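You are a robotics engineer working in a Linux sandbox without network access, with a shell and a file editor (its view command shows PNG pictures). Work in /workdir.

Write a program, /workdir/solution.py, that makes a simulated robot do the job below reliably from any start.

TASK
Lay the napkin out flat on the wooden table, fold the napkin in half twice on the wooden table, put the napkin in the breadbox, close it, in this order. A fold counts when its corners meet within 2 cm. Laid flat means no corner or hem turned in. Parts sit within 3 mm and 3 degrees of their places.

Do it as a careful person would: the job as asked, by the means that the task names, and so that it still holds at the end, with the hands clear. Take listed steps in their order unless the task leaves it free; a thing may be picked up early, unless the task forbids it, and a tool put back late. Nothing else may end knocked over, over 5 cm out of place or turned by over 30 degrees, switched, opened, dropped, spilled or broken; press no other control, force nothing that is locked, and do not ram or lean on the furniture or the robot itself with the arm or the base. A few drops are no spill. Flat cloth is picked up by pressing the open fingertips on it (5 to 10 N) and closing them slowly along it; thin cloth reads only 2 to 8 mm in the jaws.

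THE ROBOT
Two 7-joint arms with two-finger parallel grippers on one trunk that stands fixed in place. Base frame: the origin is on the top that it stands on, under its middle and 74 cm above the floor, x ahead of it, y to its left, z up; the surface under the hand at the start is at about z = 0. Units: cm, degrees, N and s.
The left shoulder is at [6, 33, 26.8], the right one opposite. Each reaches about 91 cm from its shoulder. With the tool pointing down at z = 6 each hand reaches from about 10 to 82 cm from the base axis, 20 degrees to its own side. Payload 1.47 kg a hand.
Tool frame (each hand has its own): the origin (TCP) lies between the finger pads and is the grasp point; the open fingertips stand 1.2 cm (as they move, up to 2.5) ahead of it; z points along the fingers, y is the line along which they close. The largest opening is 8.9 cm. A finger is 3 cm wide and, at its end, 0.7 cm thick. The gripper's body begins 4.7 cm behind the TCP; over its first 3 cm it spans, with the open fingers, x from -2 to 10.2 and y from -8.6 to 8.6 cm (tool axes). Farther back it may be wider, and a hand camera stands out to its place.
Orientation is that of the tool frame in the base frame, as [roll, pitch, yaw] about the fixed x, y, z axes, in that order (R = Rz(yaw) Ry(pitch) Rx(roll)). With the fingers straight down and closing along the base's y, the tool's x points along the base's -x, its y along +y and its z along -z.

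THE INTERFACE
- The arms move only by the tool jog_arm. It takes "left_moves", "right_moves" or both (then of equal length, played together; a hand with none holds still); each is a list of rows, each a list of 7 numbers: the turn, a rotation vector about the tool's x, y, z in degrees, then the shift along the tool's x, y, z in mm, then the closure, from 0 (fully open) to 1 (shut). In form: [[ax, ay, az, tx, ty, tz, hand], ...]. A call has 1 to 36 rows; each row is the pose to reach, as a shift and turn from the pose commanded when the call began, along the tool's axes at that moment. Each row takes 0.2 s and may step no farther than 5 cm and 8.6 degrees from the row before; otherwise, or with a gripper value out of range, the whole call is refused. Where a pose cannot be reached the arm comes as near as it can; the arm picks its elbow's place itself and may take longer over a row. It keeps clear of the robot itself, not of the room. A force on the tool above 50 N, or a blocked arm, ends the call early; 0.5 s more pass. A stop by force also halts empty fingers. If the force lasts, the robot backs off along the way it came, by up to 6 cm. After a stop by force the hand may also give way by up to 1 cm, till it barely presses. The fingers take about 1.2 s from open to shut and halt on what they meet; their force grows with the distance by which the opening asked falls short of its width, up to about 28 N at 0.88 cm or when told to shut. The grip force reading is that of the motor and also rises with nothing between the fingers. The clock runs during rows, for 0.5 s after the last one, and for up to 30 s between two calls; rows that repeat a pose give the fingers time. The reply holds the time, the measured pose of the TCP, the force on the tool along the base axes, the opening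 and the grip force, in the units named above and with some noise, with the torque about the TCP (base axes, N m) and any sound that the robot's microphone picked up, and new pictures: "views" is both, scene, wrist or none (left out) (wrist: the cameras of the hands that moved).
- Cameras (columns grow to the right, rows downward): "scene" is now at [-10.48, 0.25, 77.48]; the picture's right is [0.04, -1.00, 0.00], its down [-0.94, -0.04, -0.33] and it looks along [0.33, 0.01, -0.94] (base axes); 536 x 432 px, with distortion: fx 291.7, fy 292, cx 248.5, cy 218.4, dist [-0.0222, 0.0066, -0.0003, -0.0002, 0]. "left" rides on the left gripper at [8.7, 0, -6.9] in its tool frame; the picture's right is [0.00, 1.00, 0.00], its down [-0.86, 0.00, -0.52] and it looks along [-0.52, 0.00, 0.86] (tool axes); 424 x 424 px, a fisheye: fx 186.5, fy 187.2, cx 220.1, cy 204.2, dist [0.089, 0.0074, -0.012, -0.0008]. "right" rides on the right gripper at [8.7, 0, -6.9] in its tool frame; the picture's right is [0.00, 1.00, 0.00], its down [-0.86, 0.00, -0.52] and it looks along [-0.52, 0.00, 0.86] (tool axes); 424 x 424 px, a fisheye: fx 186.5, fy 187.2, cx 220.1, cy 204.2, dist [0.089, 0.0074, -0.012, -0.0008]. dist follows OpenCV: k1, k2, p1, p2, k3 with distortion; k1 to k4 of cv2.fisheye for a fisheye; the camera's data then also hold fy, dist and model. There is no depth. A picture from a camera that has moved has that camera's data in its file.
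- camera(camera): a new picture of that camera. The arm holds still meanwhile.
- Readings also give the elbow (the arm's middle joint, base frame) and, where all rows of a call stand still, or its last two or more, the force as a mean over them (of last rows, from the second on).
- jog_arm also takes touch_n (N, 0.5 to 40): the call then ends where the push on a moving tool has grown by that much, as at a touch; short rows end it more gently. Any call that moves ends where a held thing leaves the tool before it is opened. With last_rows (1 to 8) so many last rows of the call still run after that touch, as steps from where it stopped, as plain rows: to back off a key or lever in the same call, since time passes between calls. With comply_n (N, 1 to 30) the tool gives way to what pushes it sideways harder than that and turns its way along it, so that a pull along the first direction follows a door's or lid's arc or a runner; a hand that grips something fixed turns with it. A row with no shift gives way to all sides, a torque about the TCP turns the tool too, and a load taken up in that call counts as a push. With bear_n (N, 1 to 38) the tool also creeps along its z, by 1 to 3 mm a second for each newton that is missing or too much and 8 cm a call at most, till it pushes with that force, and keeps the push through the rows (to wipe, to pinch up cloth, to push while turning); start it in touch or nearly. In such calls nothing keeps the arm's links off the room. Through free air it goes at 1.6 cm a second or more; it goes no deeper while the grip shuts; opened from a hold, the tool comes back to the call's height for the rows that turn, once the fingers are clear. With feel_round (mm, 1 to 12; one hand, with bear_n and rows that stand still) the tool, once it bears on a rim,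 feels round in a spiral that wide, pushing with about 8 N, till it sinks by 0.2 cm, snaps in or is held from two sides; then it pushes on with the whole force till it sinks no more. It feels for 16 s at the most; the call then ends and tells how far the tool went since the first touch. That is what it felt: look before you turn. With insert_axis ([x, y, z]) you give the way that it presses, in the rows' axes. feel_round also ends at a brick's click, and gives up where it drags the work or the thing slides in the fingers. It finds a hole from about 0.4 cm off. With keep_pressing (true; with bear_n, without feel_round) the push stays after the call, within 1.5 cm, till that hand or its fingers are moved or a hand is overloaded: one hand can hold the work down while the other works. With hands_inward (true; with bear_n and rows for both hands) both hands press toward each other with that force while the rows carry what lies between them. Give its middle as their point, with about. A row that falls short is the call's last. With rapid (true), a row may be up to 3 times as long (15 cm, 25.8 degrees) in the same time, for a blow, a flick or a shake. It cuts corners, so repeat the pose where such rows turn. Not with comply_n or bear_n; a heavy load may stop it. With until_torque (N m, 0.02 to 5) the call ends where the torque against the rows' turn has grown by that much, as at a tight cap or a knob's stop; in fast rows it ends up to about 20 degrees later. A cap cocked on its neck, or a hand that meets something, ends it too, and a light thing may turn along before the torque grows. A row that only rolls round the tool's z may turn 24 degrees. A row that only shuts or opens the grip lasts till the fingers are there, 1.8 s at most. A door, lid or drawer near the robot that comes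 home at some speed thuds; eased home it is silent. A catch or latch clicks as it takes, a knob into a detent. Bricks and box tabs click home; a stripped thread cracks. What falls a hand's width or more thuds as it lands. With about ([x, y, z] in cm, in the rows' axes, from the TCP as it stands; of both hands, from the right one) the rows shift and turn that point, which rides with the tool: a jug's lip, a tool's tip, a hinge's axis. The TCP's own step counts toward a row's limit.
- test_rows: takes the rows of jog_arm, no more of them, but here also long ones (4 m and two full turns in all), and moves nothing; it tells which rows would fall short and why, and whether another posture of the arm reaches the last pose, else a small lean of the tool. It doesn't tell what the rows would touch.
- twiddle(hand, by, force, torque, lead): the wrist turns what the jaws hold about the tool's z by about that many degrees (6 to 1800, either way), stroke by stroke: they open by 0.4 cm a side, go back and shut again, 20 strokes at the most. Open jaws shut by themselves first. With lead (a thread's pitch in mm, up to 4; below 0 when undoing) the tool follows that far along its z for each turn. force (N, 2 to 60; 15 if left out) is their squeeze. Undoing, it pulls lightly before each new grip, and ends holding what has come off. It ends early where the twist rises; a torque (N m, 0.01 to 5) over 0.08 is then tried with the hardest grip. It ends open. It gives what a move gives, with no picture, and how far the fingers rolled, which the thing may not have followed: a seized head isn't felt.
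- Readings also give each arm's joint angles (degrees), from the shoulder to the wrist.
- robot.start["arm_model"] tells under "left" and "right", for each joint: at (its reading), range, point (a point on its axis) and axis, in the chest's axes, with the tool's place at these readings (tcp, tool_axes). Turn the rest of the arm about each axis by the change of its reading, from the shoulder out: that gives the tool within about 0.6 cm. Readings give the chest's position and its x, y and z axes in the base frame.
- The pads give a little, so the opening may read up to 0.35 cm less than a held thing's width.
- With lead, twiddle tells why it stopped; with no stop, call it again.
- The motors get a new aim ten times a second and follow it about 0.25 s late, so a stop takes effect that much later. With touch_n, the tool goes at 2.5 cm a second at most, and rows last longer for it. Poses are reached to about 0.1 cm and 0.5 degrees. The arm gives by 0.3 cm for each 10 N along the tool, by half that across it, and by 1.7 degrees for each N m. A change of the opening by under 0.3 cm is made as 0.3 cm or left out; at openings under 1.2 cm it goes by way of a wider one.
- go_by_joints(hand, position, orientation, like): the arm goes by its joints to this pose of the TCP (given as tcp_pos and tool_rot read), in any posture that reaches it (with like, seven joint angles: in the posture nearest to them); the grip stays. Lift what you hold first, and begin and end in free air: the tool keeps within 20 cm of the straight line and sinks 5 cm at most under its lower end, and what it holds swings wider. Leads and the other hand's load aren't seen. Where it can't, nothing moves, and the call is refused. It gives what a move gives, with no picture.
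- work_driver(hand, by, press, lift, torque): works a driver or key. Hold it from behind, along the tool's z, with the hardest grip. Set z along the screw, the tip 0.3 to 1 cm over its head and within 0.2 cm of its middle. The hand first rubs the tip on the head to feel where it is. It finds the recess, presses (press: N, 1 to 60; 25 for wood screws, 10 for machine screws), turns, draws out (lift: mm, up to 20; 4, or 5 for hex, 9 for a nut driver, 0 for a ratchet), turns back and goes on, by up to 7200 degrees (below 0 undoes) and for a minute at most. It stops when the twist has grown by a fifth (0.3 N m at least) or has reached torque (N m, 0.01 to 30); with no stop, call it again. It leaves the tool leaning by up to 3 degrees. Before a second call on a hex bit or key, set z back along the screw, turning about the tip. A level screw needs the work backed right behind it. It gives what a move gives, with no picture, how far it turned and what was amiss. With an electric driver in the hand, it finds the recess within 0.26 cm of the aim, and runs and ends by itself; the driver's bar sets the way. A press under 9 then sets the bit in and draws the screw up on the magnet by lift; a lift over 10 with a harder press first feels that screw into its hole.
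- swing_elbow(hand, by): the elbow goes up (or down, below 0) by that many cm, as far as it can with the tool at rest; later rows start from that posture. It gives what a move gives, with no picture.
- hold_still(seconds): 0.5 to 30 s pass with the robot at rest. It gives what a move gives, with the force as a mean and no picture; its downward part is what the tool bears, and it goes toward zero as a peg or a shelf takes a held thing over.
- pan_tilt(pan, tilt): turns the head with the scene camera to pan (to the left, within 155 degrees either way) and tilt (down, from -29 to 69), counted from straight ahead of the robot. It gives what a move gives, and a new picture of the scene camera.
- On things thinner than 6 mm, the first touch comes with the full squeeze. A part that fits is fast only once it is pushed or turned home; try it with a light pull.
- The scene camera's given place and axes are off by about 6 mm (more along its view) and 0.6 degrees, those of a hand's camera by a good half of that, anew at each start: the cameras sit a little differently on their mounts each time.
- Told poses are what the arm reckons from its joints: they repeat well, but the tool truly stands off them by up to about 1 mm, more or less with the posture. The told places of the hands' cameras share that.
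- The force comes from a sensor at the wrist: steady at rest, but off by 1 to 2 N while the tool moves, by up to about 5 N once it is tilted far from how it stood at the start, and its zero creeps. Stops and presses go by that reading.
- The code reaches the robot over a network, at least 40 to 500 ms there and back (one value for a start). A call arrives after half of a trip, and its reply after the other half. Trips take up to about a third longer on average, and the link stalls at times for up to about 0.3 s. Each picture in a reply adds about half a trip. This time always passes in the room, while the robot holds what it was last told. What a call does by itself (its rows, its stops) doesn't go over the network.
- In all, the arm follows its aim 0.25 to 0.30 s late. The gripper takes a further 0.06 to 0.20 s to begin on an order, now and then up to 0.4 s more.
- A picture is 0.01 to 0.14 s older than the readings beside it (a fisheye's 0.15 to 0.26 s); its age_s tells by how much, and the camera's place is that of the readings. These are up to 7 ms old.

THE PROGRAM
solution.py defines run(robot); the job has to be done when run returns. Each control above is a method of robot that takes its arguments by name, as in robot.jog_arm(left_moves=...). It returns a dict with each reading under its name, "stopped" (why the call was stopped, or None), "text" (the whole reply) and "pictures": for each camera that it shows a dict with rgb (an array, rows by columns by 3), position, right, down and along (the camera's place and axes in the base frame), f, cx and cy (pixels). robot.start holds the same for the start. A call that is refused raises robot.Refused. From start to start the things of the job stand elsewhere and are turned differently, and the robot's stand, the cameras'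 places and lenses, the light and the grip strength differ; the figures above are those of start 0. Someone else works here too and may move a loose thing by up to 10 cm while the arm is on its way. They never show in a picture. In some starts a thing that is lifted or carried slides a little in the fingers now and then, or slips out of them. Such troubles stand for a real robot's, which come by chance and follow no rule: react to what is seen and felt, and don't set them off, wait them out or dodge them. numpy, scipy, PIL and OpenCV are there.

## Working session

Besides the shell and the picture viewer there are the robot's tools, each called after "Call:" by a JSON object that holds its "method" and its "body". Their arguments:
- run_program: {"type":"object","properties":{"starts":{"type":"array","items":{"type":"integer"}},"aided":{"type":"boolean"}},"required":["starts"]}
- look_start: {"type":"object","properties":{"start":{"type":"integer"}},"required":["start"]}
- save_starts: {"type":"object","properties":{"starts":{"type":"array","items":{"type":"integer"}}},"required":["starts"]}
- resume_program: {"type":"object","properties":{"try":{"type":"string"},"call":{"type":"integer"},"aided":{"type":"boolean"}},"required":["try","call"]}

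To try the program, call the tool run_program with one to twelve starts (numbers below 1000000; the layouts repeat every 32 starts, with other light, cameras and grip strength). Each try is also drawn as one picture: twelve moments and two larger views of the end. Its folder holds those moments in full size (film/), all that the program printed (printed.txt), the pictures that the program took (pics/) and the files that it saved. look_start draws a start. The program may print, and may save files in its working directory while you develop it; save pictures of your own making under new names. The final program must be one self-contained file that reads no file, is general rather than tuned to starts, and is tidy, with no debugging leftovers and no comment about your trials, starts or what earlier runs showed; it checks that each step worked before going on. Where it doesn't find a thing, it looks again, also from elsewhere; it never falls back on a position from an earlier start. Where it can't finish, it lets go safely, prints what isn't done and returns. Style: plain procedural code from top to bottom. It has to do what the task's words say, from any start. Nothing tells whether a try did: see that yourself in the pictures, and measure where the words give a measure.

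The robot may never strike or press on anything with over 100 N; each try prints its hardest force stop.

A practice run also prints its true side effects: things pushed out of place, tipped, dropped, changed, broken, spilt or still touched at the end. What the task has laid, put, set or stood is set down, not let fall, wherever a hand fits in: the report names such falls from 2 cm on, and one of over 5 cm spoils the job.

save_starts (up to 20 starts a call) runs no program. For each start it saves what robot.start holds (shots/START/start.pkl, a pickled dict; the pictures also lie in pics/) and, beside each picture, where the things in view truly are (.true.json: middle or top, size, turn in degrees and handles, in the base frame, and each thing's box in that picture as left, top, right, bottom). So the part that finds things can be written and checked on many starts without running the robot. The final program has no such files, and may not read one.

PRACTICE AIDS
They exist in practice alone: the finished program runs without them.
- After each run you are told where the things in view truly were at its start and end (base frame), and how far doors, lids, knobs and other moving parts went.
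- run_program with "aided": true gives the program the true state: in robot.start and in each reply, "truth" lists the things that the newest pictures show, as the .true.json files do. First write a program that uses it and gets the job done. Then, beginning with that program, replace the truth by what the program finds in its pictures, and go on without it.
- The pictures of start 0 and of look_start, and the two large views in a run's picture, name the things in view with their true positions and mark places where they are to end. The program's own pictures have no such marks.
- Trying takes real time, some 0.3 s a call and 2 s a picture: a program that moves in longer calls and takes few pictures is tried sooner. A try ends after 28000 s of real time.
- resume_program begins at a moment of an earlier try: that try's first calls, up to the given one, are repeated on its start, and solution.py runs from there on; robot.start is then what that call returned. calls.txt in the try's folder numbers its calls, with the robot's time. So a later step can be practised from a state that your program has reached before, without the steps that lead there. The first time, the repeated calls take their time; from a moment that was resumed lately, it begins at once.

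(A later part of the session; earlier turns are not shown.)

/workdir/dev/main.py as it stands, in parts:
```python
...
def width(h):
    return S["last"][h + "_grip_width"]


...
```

View /tmp/b.png

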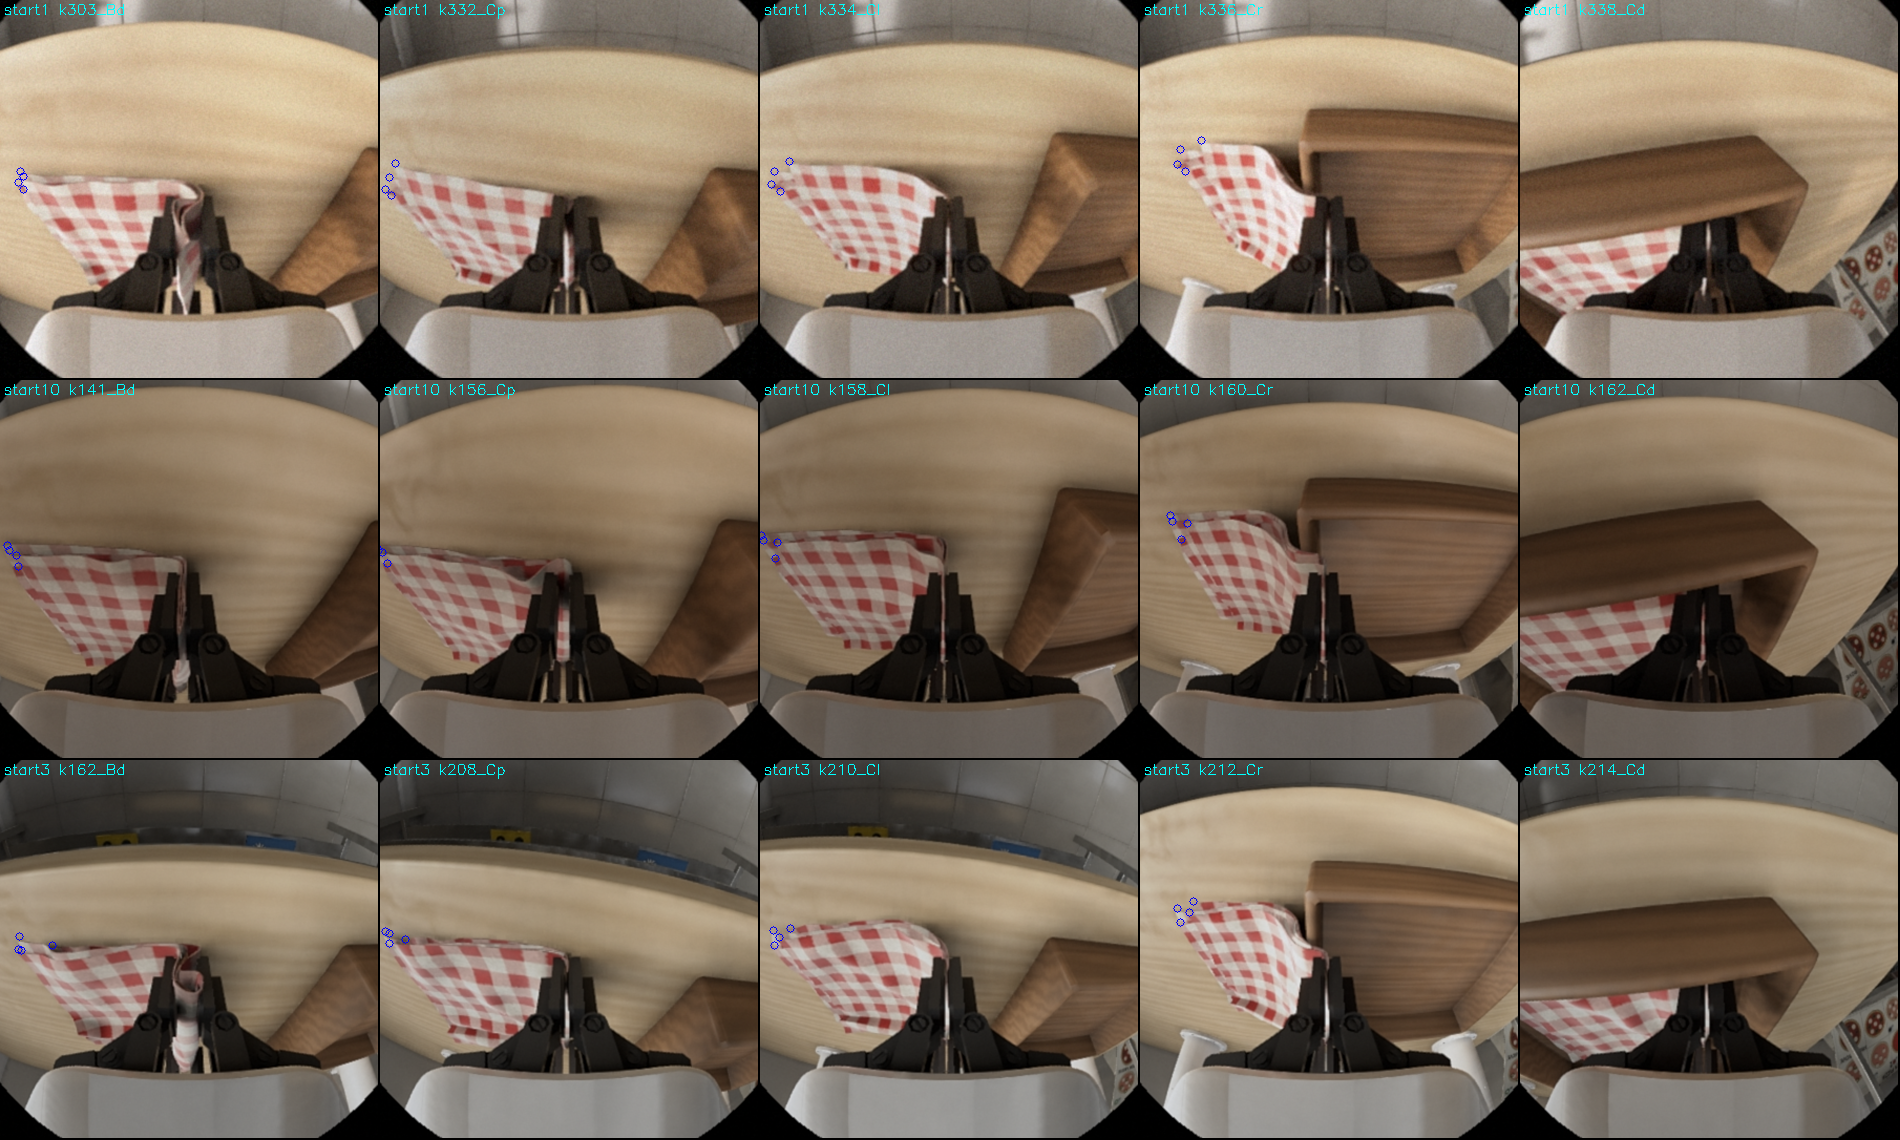

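View /tmp/a.png

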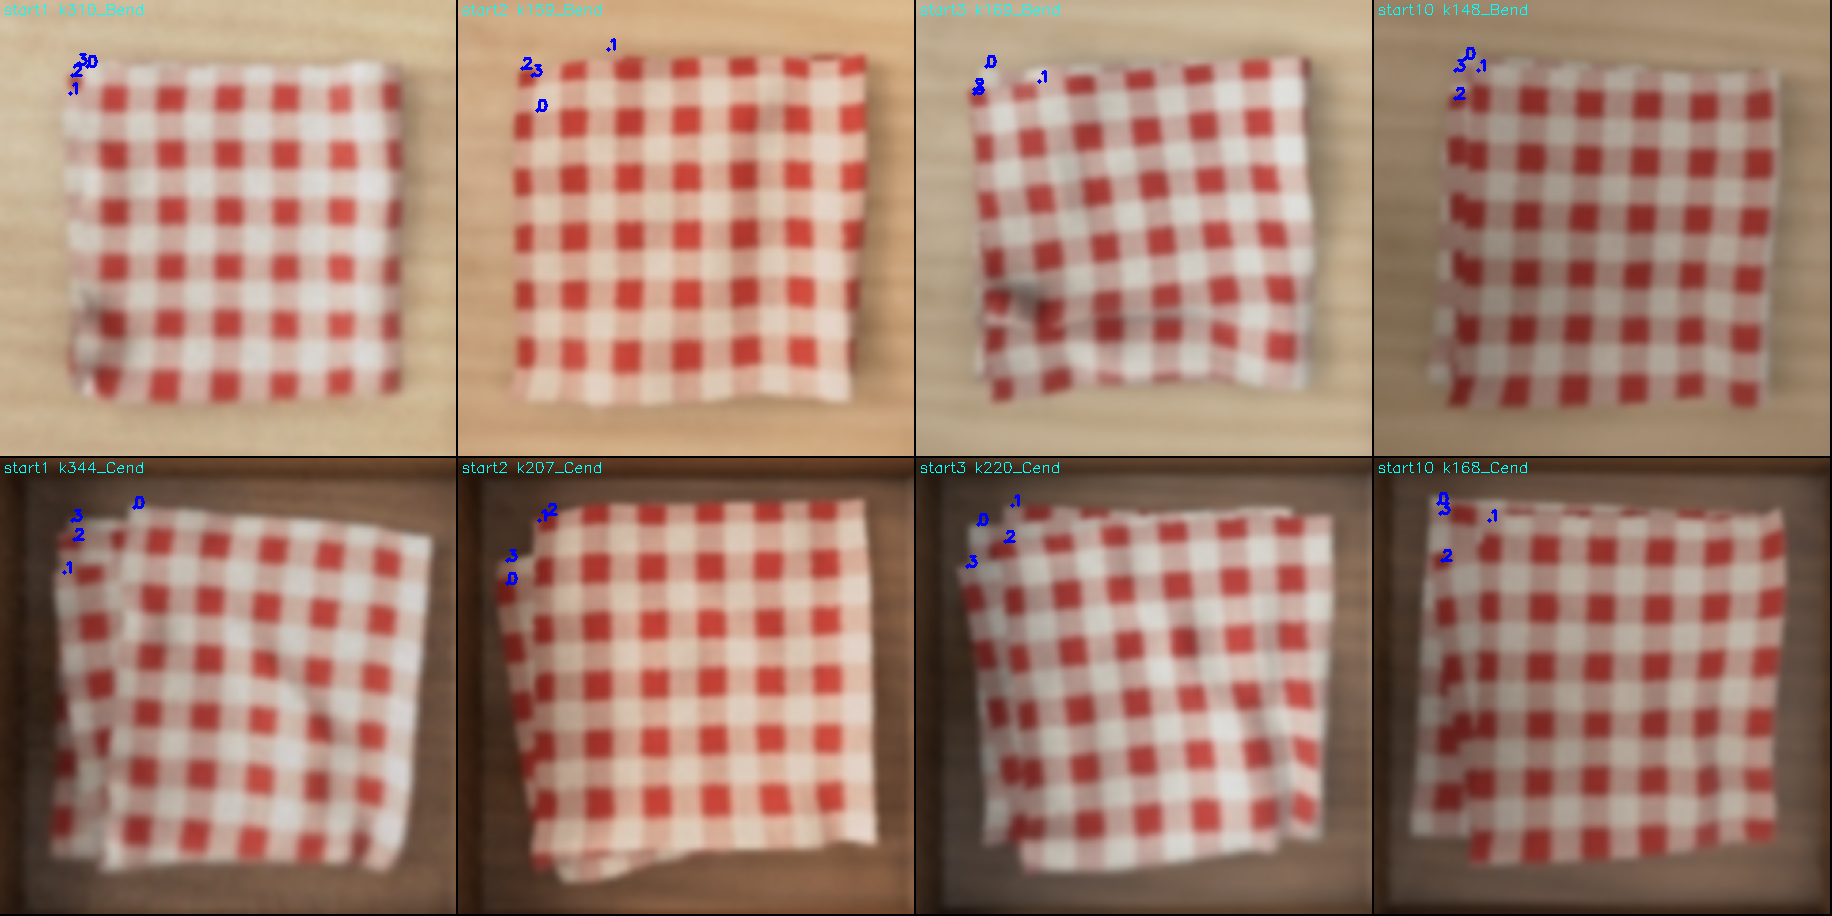

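```bash
cd /workdir/runs; for s in 1 2 10 4; do echo "=== $s"; awk '/measure box/{p=1} p' 051_start$s/log.txt | grep -vE "^\s+napkin" | sed -E 's/ elbow=.*//; s/grip_width/w/' | cut -c1-170 | head -75; done
```

```text
=== 1
   measure box 0 0.56 [ 43.4 -14.4   0. ] [ 43.3  -14.    -0.42   5.01   0.07   0.06]
     true breadbox [43.3, -14.0, 2.5] 90.0 0 [0.0, 5.0]
     true breadbox lid [46.6, 62.4, 2.1] 98.0 0 [0.0, 4.2]
   measure lid 0.76 0.55 [46.7 62.3  7. ] [46.63 62.25  7.66  1.22  0.17  0.14]
     true breadbox [43.3, -14.0, 2.5] 90.0 0 [0.0, 5.0]
     true breadbox lid [46.6, 62.4, 2.1] 98.0 0 [0.0, 4.2]
[knob] call=351 t=725.5 real=2118
     left [46.6 62.2  4.   7.4  0.  -0.2] force=[-0.3, 0.4, 1.1] moment=[-0.19, 0.02, -0.11] w=3.16
   held [ 43.5  -13.94   2.84   6.9    0.3   -1.06] [ 43.63 -14.06  10.15  -0.3   -0.2    0.3 ]
     true breadbox [43.3, -14.0, 2.5] 90.0 0 [0.0, 5.0]
     true breadbox lid [43.6, -14.1, 7.7] 93.0 1 [5.5, 10.0]
   held [ 43.41 -13.96  -0.08   6.9    0.24  -0.94] [ 43.56 -14.05  10.22  -3.2   -0.28   0.32]
     true breadbox [43.3, -14.0, 2.5] 90.0 0 [0.0, 5.0]
     true breadbox lid [43.5, -14.1, 7.8] 90.0 1 [5.5, 10.0]
   held [ 43.23 -14.12  -0.59   6.9    0.26  -0.73] [ 43.37 -14.14  10.18  -3.7   -0.28   0.32]
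     true breadbox [43.3, -14.0, 2.5] 90.0 0 [0.0, 5.0]
     true breadbox lid [43.3, -14.2, 7.8] 90.0 1 [5.5, 10.0]
   held [ 43.35 -13.94  -0.56   6.91   0.24  -1.  ] [ 43.48 -14.02  10.15  -3.7   -0.28   0.32]
     true breadbox [43.3, -14.0, 2.5] 90.0 0 [0.0, 5.0]
     true breadbox lid [43.4, -14.1, 7.8] 90.0 1 [5.5, 10.0]
[touch] call=361 t=739.1 real=2143
     left [ 43.4 -14.    8.9  -3.2  -0.3   0. ] force=[-0.2, -0.1, -1.3] moment=[0.09, 0.04, 0.07] w=3.16
[wiggled] call=362 t=743.1 real=2150
     left [ 43.4 -14.1   8.9  -3.6   0.2   0.1] force=[-0.8, -0.4, 1.5] moment=[-0.17, 0.16, -0.07] w=3.16
   sunk -0.16
   measure box 0 0.55 [ 43.3 -14.4  -1. ] [ 42.87 -13.75   0.22   5.27   4.3    0.38]
     true breadbox [43.3, -14.1, 2.5] 90.0 0 [0.0, 5.0]
     true breadbox lid [43.4, 12.5, 2.1] 93.0 0 [0.0, 4.2]
   measure lid 0.71 0.46 [43.4 12.3  2. ] [43.38 12.49  3.34  1.24 -0.25 -0.04]
     true breadbox [43.3, -14.1, 2.5] 90.0 0 [0.0, 5.0]
     true breadbox lid [43.4, 12.5, 2.1] 93.0 0 [0.0, 4.2]
[knob] call=373 t=760.7 real=2175
     left [43.4 12.4  4.1  3.1 -0.3 -0. ] force=[0.0, -1.0, 1.1] moment=[0.09, 0.03, -0.07] w=3.16
   held [ 42.94 -13.84   0.52   7.2   -0.18  -0.01] [ 43.03 -13.71   9.97   0.6   -0.     0.2 ]
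     true breadbox [43.3, -14.1, 2.5] 90.0 0 [0.0, 5.0]
     true breadbox lid [43.0, -13.8, 8.0] 91.0 0 [5.9, 10.2]
   held [ 42.9  -13.72  -0.04   7.16  -0.2    0.02] [ 43.   -13.69   9.96   0.1   -0.     0.1 ]
     true breadbox [43.3, -14.1, 2.5] 90.0 0 [0.0, 5.0]
     true breadbox lid [43.0, -13.7, 8.0] 90.0 0 [5.8, 10.2]
[touch] call=378 t=767.3 real=2187
     left [ 43.  -13.6   9.    0.1   0.1   0.1] force=[0.2, -0.7, -1.7] moment=[0.11, 0.04, 0.02] w=3.16
[wiggled] call=379 t=771.4 real=2195
     left [ 42.9 -13.6   8.8  -0.   -0.1   0. ] force=[0.7, -0.8, -1.5] moment=[0.05, 0.09, 0.02] w=3.16
   sunk -0.31
   measure lid 0.7 0.53 [ 42.9 -13.7   1. ] [ 42.84 -13.75   0.09   5.98   0.62   2.12]
     true breadbox [43.1, -14.1, 2.5] 90.0 0 [0.0, 5.0]
     true breadbox lid [42.9, -13.7, 6.8] 91.0 2 [4.4, 9.2]
   seat [-0.03 -0.   -0.13  0.71 -3.68  1.74]
CLOSED False
[end] call=383 t=775.1 real=2201
=== 2
   measure box 0 0.55 [ 38.2 -14.2   0. ] [ 38.31 -13.96  -0.05   4.91  -0.35   0.54]
     true breadbox [38.3, -14.0, 2.5] 90.0 0 [0.0, 5.0]
     true breadbox lid [39.3, 66.8, 2.1] 90.0 0 [0.0, 4.2]
   measure lid 0.74 0.59 [38.9 66.5  0. ] [39.26 66.77  0.01  1.25  0.17  0.33]
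     true breadbox [38.3, -14.0, 2.5] 90.0 0 [0.0, 5.0]
     true breadbox lid [39.3, 66.8, 2.1] 90.0 0 [0.0, 4.2]
[knob] call=214 t=444.5 real=1360
     left [39.3 66.8  4.   0.   0.3  0.3] force=[-0.9, -0.4, 2.8] moment=[-0.19, 0.01, 0.0] w=3.15
   held [ 38.04 -14.07  -0.45   6.33   0.03   0.23] [ 38.09 -14.01   9.48  -0.2   -0.1    0.1 ]
     true breadbox [38.3, -14.0, 2.5] 90.0 0 [0.0, 5.0]
     true breadbox lid [38.1, -14.1, 7.2] 90.0 0 [5.1, 9.4]
   held [ 38.36 -13.83   0.07   6.35   0.05  -0.04] [ 38.41 -13.85   9.49   0.3   -0.1   -0.  ]
     true breadbox [38.3, -14.0, 2.5] 90.0 0 [0.0, 5.0]
     true breadbox lid [38.4, -13.9, 7.2] 90.0 0 [5.1, 9.4]
   held [ 38.26 -14.06   0.07   6.35   0.08  -0.04] [ 38.31 -14.05   9.53   0.3   -0.1   -0.  ]
     true breadbox [38.3, -14.0, 2.5] 90.0 0 [0.0, 5.0]
     true breadbox lid [38.3, -14.1, 7.2] 90.0 0 [5.1, 9.4]
   held [ 38.38 -13.91   0.08   6.35   0.09  -0.02] [ 38.41 -13.93   9.52   0.3   -0.1   -0.  ]
     true breadbox [38.3, -14.0, 2.5] 90.0 0 [0.0, 5.0]
     true breadbox lid [38.4, -14.0, 7.2] 90.0 0 [5.1, 9.4]
[touch] call=224 t=457.8 real=1384
     left [ 38.3 -14.    8.8  -0.2  -0.   -0.1] force=[0.2, 0.0, -2.9] moment=[-0.02, 0.02, -0.01] w=3.18
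[wiggled] call=225 t=461.9 real=1391
     left [ 38.3 -14.1   8.7  -0.2  -0.1  -0.1] force=[-0.9, -0.3, 1.1] moment=[-0.3, 0.04, -0.08] w=3.18
   sunk -0.29
   measure box 0 0.47 [ 38.3 -12.8   0. ] [ 38.01 -13.62   0.05   5.24   2.89   0.44]
     true breadbox [38.3, -14.1, 2.5] 90.0 0 [0.0, 5.0]
     true breadbox lid [38.3, 12.5, 2.1] 90.0 0 [0.0, 4.2]
   measure lid 0.74 0.46 [38.1 12.5 -1. ] [38.26 12.59  0.3   1.24  0.07  0.34]
     true breadbox [38.3, -14.1, 2.5] 90.0 0 [0.0, 5.0]
     true breadbox lid [38.3, 12.5, 2.1] 90.0 0 [0.0, 4.2]
[knob] call=236 t=479.6 real=1414
     left [38.3 12.6  4.   0.6 -0.2 -0. ] force=[-0.3, -0.2, 0.3] moment=[-0.33, 0.01, -0.02] w=3.15
   held None [ 37.95 -13.6    9.78   0.    -0.    -0.1 ]
     true breadbox [38.1, -37.6, 2.5] 90.0 0 [0.0, 5.0]
     true breadbox lid [38.1, -13.6, 6.2] 90.0 0 [3.9, 8.4]
[touch] call=239 t=485.4 real=1428
     left [ 38.  -13.6   7.8  -0.1  -0.   -0. ] force=[0.1, 0.2, -2.7] moment=[-0.04, 0.02, 0.0] w=3.11
[wiggled] call=240 t=489.4 real=1435
     left [ 38.  -13.7   5.7  -0.1  -0.1   0.1] force=[0.2, -0.7, 0.6] moment=[-0.4, 0.02, -0.02] w=3.11
   sunk -3.32
   measure lid 0.41 0.28 [ 41.  -15.4  -1. ] [ 40.95 -15.61  -0.39   5.71  -0.65   1.12]
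     true breadbox [38.1, -37.9, 2.5] 90.0 0 [0.0, 5.0]
     true breadbox lid [38.1, -13.7, 2.1] 89.0 0 [0.0, 4.2]
   measure lid 0.34 0.25 [ 42.  -16.2   0. ] [ 42.82 -16.92  -0.55   7.55  -0.26   0.74]
     true breadbox [38.1, -37.9, 2.5] 90.0 0 [0.0, 5.0]
     true breadbox lid [38.1, -13.7, 2.1] 89.0 0 [0.0, 4.2]
   seat [ 4.8  -3.3  -0.6   2.31 -3.15  0.3 ]
CLOSED False
[end] call=246 t=494.9 real=1445
=== 10
   measure box 0 0.6 [ 43.6 -13.8  -1. ] [ 43.49 -13.94  -0.6    5.05   0.06   0.39]
     true breadbox [43.3, -14.0, 2.5] 90.0 0 [0.0, 5.0]
     true breadbox lid [44.3, 58.0, 2.1] 90.0 0 [0.0, 4.2]
   measure lid 0.74 0.57 [44.6 58.   0. ] [44.36 58.2  -0.56  1.32  0.17  0.49]
     true breadbox [43.3, -14.0, 2.5] 90.0 0 [0.0, 5.0]
     true breadbox lid [44.3, 58.0, 2.1] 90.0 0 [0.0, 4.2]
[knob] call=175 t=353.9 real=1212
     left [44.3 58.2  4.1 -0.6  0.1  0.1] force=[-0.1, -0.3, 0.4] moment=[-0.07, -0.01, -0.09] w=3.17
   held [ 43.52 -13.83  -0.77   6.66   0.39   0.32] [ 43.51 -13.98   9.85  -0.9   -0.4    0.01]
     true breadbox [43.3, -14.0, 2.5] 90.0 0 [0.0, 5.0]
     true breadbox lid [43.4, -14.0, 7.5] 90.0 1 [5.2, 9.7]
   held [ 43.54 -13.92  -0.27   6.63   0.35   0.36] [ 43.5  -14.03   9.85  -0.4   -0.4    0.  ]
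     true breadbox [43.3, -14.0, 2.5] 90.0 0 [0.0, 5.0]
     true breadbox lid [43.4, -14.1, 7.5] 90.0 1 [5.2, 9.7]
[touch] call=180 t=363.7 real=1233
     left [ 43.5 -14.1   8.8  -0.5  -0.3   0.2] force=[0.3, -0.1, -2.0] moment=[-0.07, 0.06, 0.0] w=3.2
[wiggled] call=181 t=367.7 real=1241
     left [ 43.5 -14.1   8.8  -0.6  -0.3  -0.1] force=[0.2, -1.1, -1.2] moment=[0.03, -0.01, -0.03] w=3.2
   sunk -0.27
   measure box 0 0.55 [ 43.5 -13.1   0. ] [ 43.36 -13.9   -0.14   5.22   2.02   0.67]
     true breadbox [43.3, -14.1, 2.5] 90.0 0 [0.0, 5.0]
     true breadbox lid [43.6, 12.5, 2.1] 90.0 0 [0.0, 4.2]
   measure lid 0.8 0.5 [44.  12.7  0. ] [43.9  12.6  -0.35  1.31 -0.48  0.33]
     true breadbox [43.3, -14.1, 2.5] 90.0 0 [0.0, 5.0]
     true breadbox lid [43.6, 12.5, 2.1] 90.0 0 [0.0, 4.2]
[knob] call=192 t=385.7 real=1269
     left [43.9 12.5  4.1 -0.8 -0.2 -0.1] force=[0.1, 0.1, 0.1] moment=[-0.35, 0.12, -0.05] w=3.17
   held [ 43.26 -13.85   0.18   7.12   0.13  -0.27] [ 43.43 -13.92   9.96   0.1   -0.2    0.2 ]
     true breadbox [43.3, -14.1, 2.5] 90.0 0 [0.0, 5.0]
     true breadbox lid [43.1, -14.0, 7.9] 91.0 0 [5.7, 10.1]
   held [ 43.38 -13.86  -0.13   7.12  -0.1   -0.28] [ 43.6  -13.93   9.95  -0.2    0.     0.2 ]
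     true breadbox [43.3, -14.1, 2.5] 90.0 0 [0.0, 5.0]
     true breadbox lid [43.3, -14.0, 7.9] 91.0 0 [5.7, 10.1]
[touch] call=197 t=392.4 real=1281
     left [ 43.6 -13.9   8.9  -0.2   0.    0.2] force=[0.6, 0.1, -3.0] moment=[-0.03, 0.07, -0.03] w=3.17
[wiggled] call=198 t=396.4 real=1288
     left [ 43.5 -14.    8.5  -0.3  -0.   -0. ] force=[0.3, -0.8, -1.8] moment=[-0.09, 0.13, 0.01] w=3.17
   sunk -0.63
   measure lid 0.78 0.55 [ 43.4 -13.9   0. ] [ 43.45 -13.92  -0.2    5.63  -0.07   0.59]
     true breadbox [43.3, -14.0, 2.5] 90.0 0 [0.0, 5.0]
     true breadbox lid [43.3, -14.0, 6.5] 90.0 0 [4.4, 8.6]
   seat [ 0.1  -0.01 -0.06  0.41 -2.08 -0.09]
CLOSED False
[end] call=202 t=400.6 real=1295
=== 4
   measure box 0 0.58 [ 38.6 -13.8   0. ] [ 38.57 -14.01  -0.15   4.99   0.08   0.32]
     true breadbox [38.4, -14.0, 2.5] 90.0 0 [0.0, 5.0]
     true breadbox lid [41.4, 67.1, 2.1] -176.0 0 [0.0, 4.2]
   measure lid 0.84 0.55 [41.7 67.2  3. ] [41.5  67.2   3.78  1.33  0.6   0.49]
     true breadbox [38.4, -14.0, 2.5] 90.0 0 [0.0, 5.0]
     true breadbox lid [41.4, 67.1, 2.1] -176.0 0 [0.0, 4.2]
[knob] call=296 t=643.7 real=2155
     left [41.5 67.1  4.1  3.8  0.2 -0.2] force=[0.2, -1.5, 0.7] moment=[0.0, 0.1, 0.01] w=3.15
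   held [ 38.5  -13.89  -0.51   7.31   0.43  -0.62] [ 38.49 -14.01  10.14  -0.4    0.     0.3 ]
     true breadbox [38.4, -14.0, 2.5] 90.0 0 [0.0, 5.0]
     true breadbox lid [38.4, -14.0, 8.2] 179.0 0 [5.9, 10.4]
   held [ 38.59 -13.97   0.     7.34   0.46  -0.53] [ 38.59 -14.09  10.17   0.1   -0.     0.2 ]
     true breadbox [38.4, -14.0, 2.5] 90.0 0 [0.0, 5.0]
     true breadbox lid [38.5, -14.1, 8.2] 180.0 0 [6.0, 10.4]
[touch] call=301 t=654.3 real=2179
     left [ 38.6 -14.1   8.5   0.1  -0.    0.1] force=[0.4, -0.4, -2.0] moment=[-0.05, 0.04, -0.03] w=3.15
[wiggled] call=302 t=658.6 real=2186
     left [ 38.6 -14.1   8.4  -0.1   0.    0.2] force=[0.2, -0.2, -0.8] moment=[-0.36, 0.07, 0.0] w=3.15
   sunk -0.66
   measure lid 0.84 0.53 [ 38.8 -14.1   0. ] [ 38.62 -13.97   0.17   5.56   0.19  -0.1 ]
     true breadbox [38.5, -14.1, 2.5] 90.0 0 [0.0, 5.0]
     true breadbox lid [38.5, -14.1, 6.5] -180.0 0 [4.4, 8.6]
   seat [ 0.05  0.04  0.31  0.57  0.11 -0.42]
CLOSED True
[end] call=306 t=662.4 real=2192
```

```bash
cd /workdir/dev; wc -l *.py; cat base.py
```

```text
   213 base.py
   186 base_v1.py
   200 base_v4.py
    12 corner.py
     8 e1.py
    48 e2.py
    84 e3.py
    42 e4.py
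    65 e5.py
    54 e6.py
    86 e7.py
   110 e8.py
    39 e9.py
    10 edit.py
    13 flatv.py
    19 hems.py
   969 main.py
   553 main_v1.py
   605 main_v2.py
   615 main_v3.py
   714 main_v4.py
   729 main_v5.py
   719 main_v6.py
   851 main_v7.py
   961 main_v8.py
     9 mkres.py
    55 mock.py
    18 mock2.py
    15 mock3.py
     6 mock4.py
    13 mock5.py
    11 mock6.py
    14 mock7.py
     4 mock8.py
    13 mont.py
    21 pol.py
    10 r1.py
    44 r10.py
    59 r11.py
    58 r12.py
    48 r13.py
     5 r14.py
    15 r15.py
    29 r16.py
    47 r2.py
    57 r3.py
    35 r4.py
    34 r5.py
    48 r6.py
    47 r7.py
    58 r8.py
    72 r9.py
    14 raw.py
     5 res.py
    17 stages.py
    26 stg.py
    10 t_edge.py
    39 t_sq.py
    16 tip.py
    27 tools.py
    14 topv.py
   139 vbox.py
   141 vbox_v1.py
   163 vis.py
    20 x.py
  9381 total
import time
import numpy as np
import cv2
from scipy.spatial.transform import Rotation as Rot

S = {}
np.set_printoptions(suppress=True, linewidth=200)


def log(*a):
    with open("log.txt", "a") as f:
        print(*a, file=f)

HANDS = ("left", "right")
BASE = {"left": np.array([6.0, 33.0]), "right": np.array([6.0, -33.0])}


def unit(deg):
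    return np.array([np.cos(np.radians(deg)), np.sin(np.radians(deg))])


def angle(v):
    return float(np.degrees(np.arctan2(v[1], v[0])))


def wrap(a, period=360.0):
    return (a + period / 2) % period - period / 2


def rotation(pose):
    """pose = [x, y, z, cam, tx, ty]: cam is the bearing of the hand's camera from the fingers, (tx, ty) the lean of the hand's top in degrees."""
    lean = Rot.from_rotvec([-pose[5], pose[4], 0.0], degrees=True)
    return (lean * Rot.from_euler("z", pose[3], degrees=True)).as_matrix() @ np.diag([1.0, -1.0, -1.0])


def P(xy, z, cam, lean=(0.0, 0.0)):
    return np.array([xy[0], xy[1], z, cam, lean[0], lean[1]], float)


def twist(h, xy, cam):
    return wrap(cam - angle(np.asarray(xy[:2]) - BASE[h]))


def note(r):
    S["n"] = S.get("n", -1) + 1
    if "time_s" in r:
        S["last"] = r
    for h in HANDS:
        if h + "_tcp_pos" in r:
            p = np.array(r[h + "_tcp_pos"], float)
            R = Rot.from_euler("xyz", r[h + "_tool_rot"], degrees=True).as_matrix()
            up = -R[:, 2]
            lean = up[:2] / (np.linalg.norm(up[:2]) + 1e-9) * np.degrees(np.arccos(np.clip(up[2], -1, 1)))
            cam = angle(Rot.from_rotvec([lean[1], -lean[0], 0.0], degrees=True).apply(R[:, 0]))
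            tw = twist(h, p, cam)
            roll = r[h + "_joint angles"][6] * (1 if h == "left" else -1)
            S[h] = P(p, p[2], angle(p[:2] - BASE[h]) + roll + wrap(tw - roll), lean)
    if "truth" in r:
        tr = r["truth"]
        for t in (tr["things"] if isinstance(tr, dict) else tr):
            S.setdefault("truth", {})[t["name"]] = t
    return r


def begin(robot):
    S["robot"] = robot
    note(robot.start)
    S["grip"] = {h: float(np.clip(1 - robot.start[h + "_grip_width"] / 8.9, 0, 1)) if robot.start[h + "_grip_force"] < 10 else 1.0 for h in HANDS}


def rows_for(h, poses, grips):
    p0, R0 = S[h][:3], rotation(S[h])
    return [[*map(float, Rot.from_matrix(R0.T @ rotation(q)).as_rotvec(degrees=True)), *map(float, R0.T @ (q[:3] - p0) * 10), float(g)] for q, g in zip(poses, grips)]


def play(paths, grips=None, views="none", **kw):
    n = len(next(iter(paths.values())))
    grips = grips or {}
    for i in range(0, n, 36):
        args = {}
        for h, poses in paths.items():
            g = np.broadcast_to(grips.get(h, S["grip"][h]), n)[i:i + 36]
            args[h + "_moves"] = rows_for(h, poses[i:i + 36], g)
            S["grip"][h] = float(g[-1])
        r = note(S["robot"].jog_arm(**args, views=views if i + 36 >= n else "none", **kw))
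        if r["stopped"]:
            if "touch_n" not in kw:
                log("   STOPPED:", r["stopped"], *((h, S[h].round(0), r[h + "_elbow"], r[h + "_joint angles"]) for h in paths))
            break
    for h in paths:
        e = np.linalg.norm(S[h][:3] - paths[h][-1][:3])
        if e > 0.6 and not r["stopped"] and "bear_n" not in kw:
            log("   SHORT", h, e, paths[h][-1].round(1), S[h].round(1), [l for l in r["text"].split("\n") if not l.startswith(("left_", "right_", "chest", "head", "time"))])
    return r


def between(h, a, b, t, curved):
    q = a + (b - a) * t
    if curved:
        u, v = a[:2] - BASE[h], b[:2] - BASE[h]
        q[:2] = BASE[h] + unit(angle(u) * (1 - t) + angle(v) * t) * (np.linalg.norm(u) * (1 - t) + np.linalg.norm(v) * t)
    return q


def off_the_wall(h, q):
    """Leans the hand away from its base where the elbow would else swing back to the wall behind the table."""
    out = q[:2] - BASE[h]
    more = np.arange(0.0, 40.0)
    c, s = unit(-q[4:] @ unit(angle(out)) - more)
    wr, wz = np.linalg.norm(out) - 24.7 * s - 7.6 * c, q[2] + 24.7 * c - 7.6 * s - 26.8
    d = np.clip(np.hypot(wr, wz), 14, 64.5)
    elbow = 29.8 * np.sin(np.arctan2(wr, wz) - np.arccos((29.8**2 + d * d - 35.1**2) / (2 * 29.8 * d)))
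    behind = elbow * max(0.1, unit(max(0, abs(angle(out)) - 25))[0])
    return q + np.r_[0, 0, 0, 0, unit(angle(out)) * np.interp(S.get("edge", 60) - 75, np.maximum.accumulate(behind), more)]


def route(goals, step=4.0, turn=7.5, curved=False):
    """Rows through each hand's poses, played together, none longer than step or turning more than turn."""
    goals = {h: (g if isinstance(g, list) else [g]) for h, g in goals.items()}
    paths = {h: [S[h]] for h in goals}
    for k in range(max(len(g) for g in goals.values())):
        fine = {}
        for h, g in goals.items():
            q = g[min(k, len(g) - 1)].copy()
            q[3] = angle(q[:2] - BASE[h]) + twist(h, q, q[3])
            fine[h] = np.array([paths[h][-1]] + [off_the_wall(h, between(h, paths[h][-1], q, t, curved)) for t in np.arange(1, 21) / 20])
        steps = np.diff(list(fine.values()), axis=1)
        cost = np.maximum(np.linalg.norm(steps[..., :3], axis=2) / step, np.linalg.norm(steps[..., 3:], axis=2) / turn).max(0)
        cost = np.r_[0, np.cumsum(cost + 1e-6)]
        for h in goals:
            paths[h] += [np.array([np.interp(c, cost, col) for col in fine[h].T]) for c in np.linspace(0, cost[-1], int(cost[-1]) + 2)[1:]]
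    return {h: p[1:] for h, p in paths.items()}


def move(goals, step=4.0, turn=7.5, curved=False, **kw):
    return play(route(goals, step, turn, curved), **kw)


def shifted(h, dx=0.0, dy=0.0, dz=0.0):
    return S[h] + [dx, dy, dz, 0, 0, 0]


def closure(width):
    return float(np.clip(1 - width / 8.9, 0, 1))


def show(tag, *hands):
    r = S["last"]
    log(f"[{tag}] call={S['n']} t={r.get('time_s')} real={time.time() - S.setdefault('t0', time.time()):.0f}")
    for h in hands:
        log("    ", h, S[h].round(1), *(f"{k}={r.get(h + '_' + k)}" for k in ("force", "moment", "grip_width", "elbow")))


def nap():
    t = S.get("truth", {}).get("napkin")
    if t:
        k = np.array(t["own_corners"])
        d = np.linalg.norm(k[:, None] - k, axis=2)[np.triu_indices(4, 1)]
        log("     napkin", t["own_corners"], t["lies_open"], t["top_z"], "apart", np.sort(d).round(1))
    return t


def lid_truth():
    for name in ("breadbox", "breadbox lid"):
        t = S.get("truth", {}).get(name)
        if t:
            log("     true", name, t.get("centre"), t.get("yaw"), t.get("tilt"), t.get("foot_top_z"))


def snap(cam, tag="pic"):
    pic = note(S["robot"].camera(camera=cam))["pictures"][cam]
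    keep(pic, tag)
    return pic


def keep(pic, tag):
    import pickle
    pickle.dump({"pic": pic, "truth": S.get("truth"), "hands": {h: S[h] for h in HANDS}, "S": {k: S[k] for k in ("mount", "box", "lid", "edge") if k in S}}, open(f"k{S['n']:03d}_{tag}.pkl", "wb"))


def air(h, xy, z, cam):
    """A pose that leans toward the arm's base as far as its reach needs."""
    out = np.asarray(xy[:2], float) - BASE[h]
    r = np.linalg.norm(out)
    for t in range(0, 85):
        c, s = unit(t)
        if np.hypot(r - 24.7 * s - 7.6 * c, z + 24.7 * c - 7.6 * s - 26.8) < 61:
            break
    return P(xy, z, cam, -out / r * t)


def posture(h, pose):
    """Joint angles near the pose with the elbow straight up."""
    out = pose[:2] - BASE[h]
    r = np.linalg.norm(out)
    t = -pose[4:] @ out / r
    c, s = unit(t)
    wr, wz = r - 24.7 * s - 7.6 * c, pose[2] + 24.7 * c - 7.6 * s - 26.8
    d = np.clip(np.hypot(wr, wz), 14, 64.5)
    j4 = 202.9 - np.degrees(np.arccos((29.8**2 + 35.1**2 - d * d) / (2 * 29.8 * 35.1)))
    j2 = np.degrees(np.arctan2(wr, wz) - np.arccos((29.8**2 + d * d - 35.1**2) / (2 * 29.8 * d))) - 10.2
    side = -1 if h == "left" else 1
    return [float(a) for a in (side * angle(out), j2, 0, j4, 0, 180 - j4 - j2 + t, -side * twist(h, pose, pose[3]))]


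def swing(h, pose):
    try:
        r = note(S["robot"].go_by_joints(hand=h, position=[float(a) for a in pose[:3]], orientation=[float(a) for a in Rot.from_matrix(rotation(pose)).as_euler("xyz", degrees=True)], like=posture(h, pose)))
        if r["stopped"]:
            log("   swing stopped", r["stopped"])
    except S["robot"].Refused as e:
        log("   swing refused", h, pose.round(1), e)
        move({h: pose})
```

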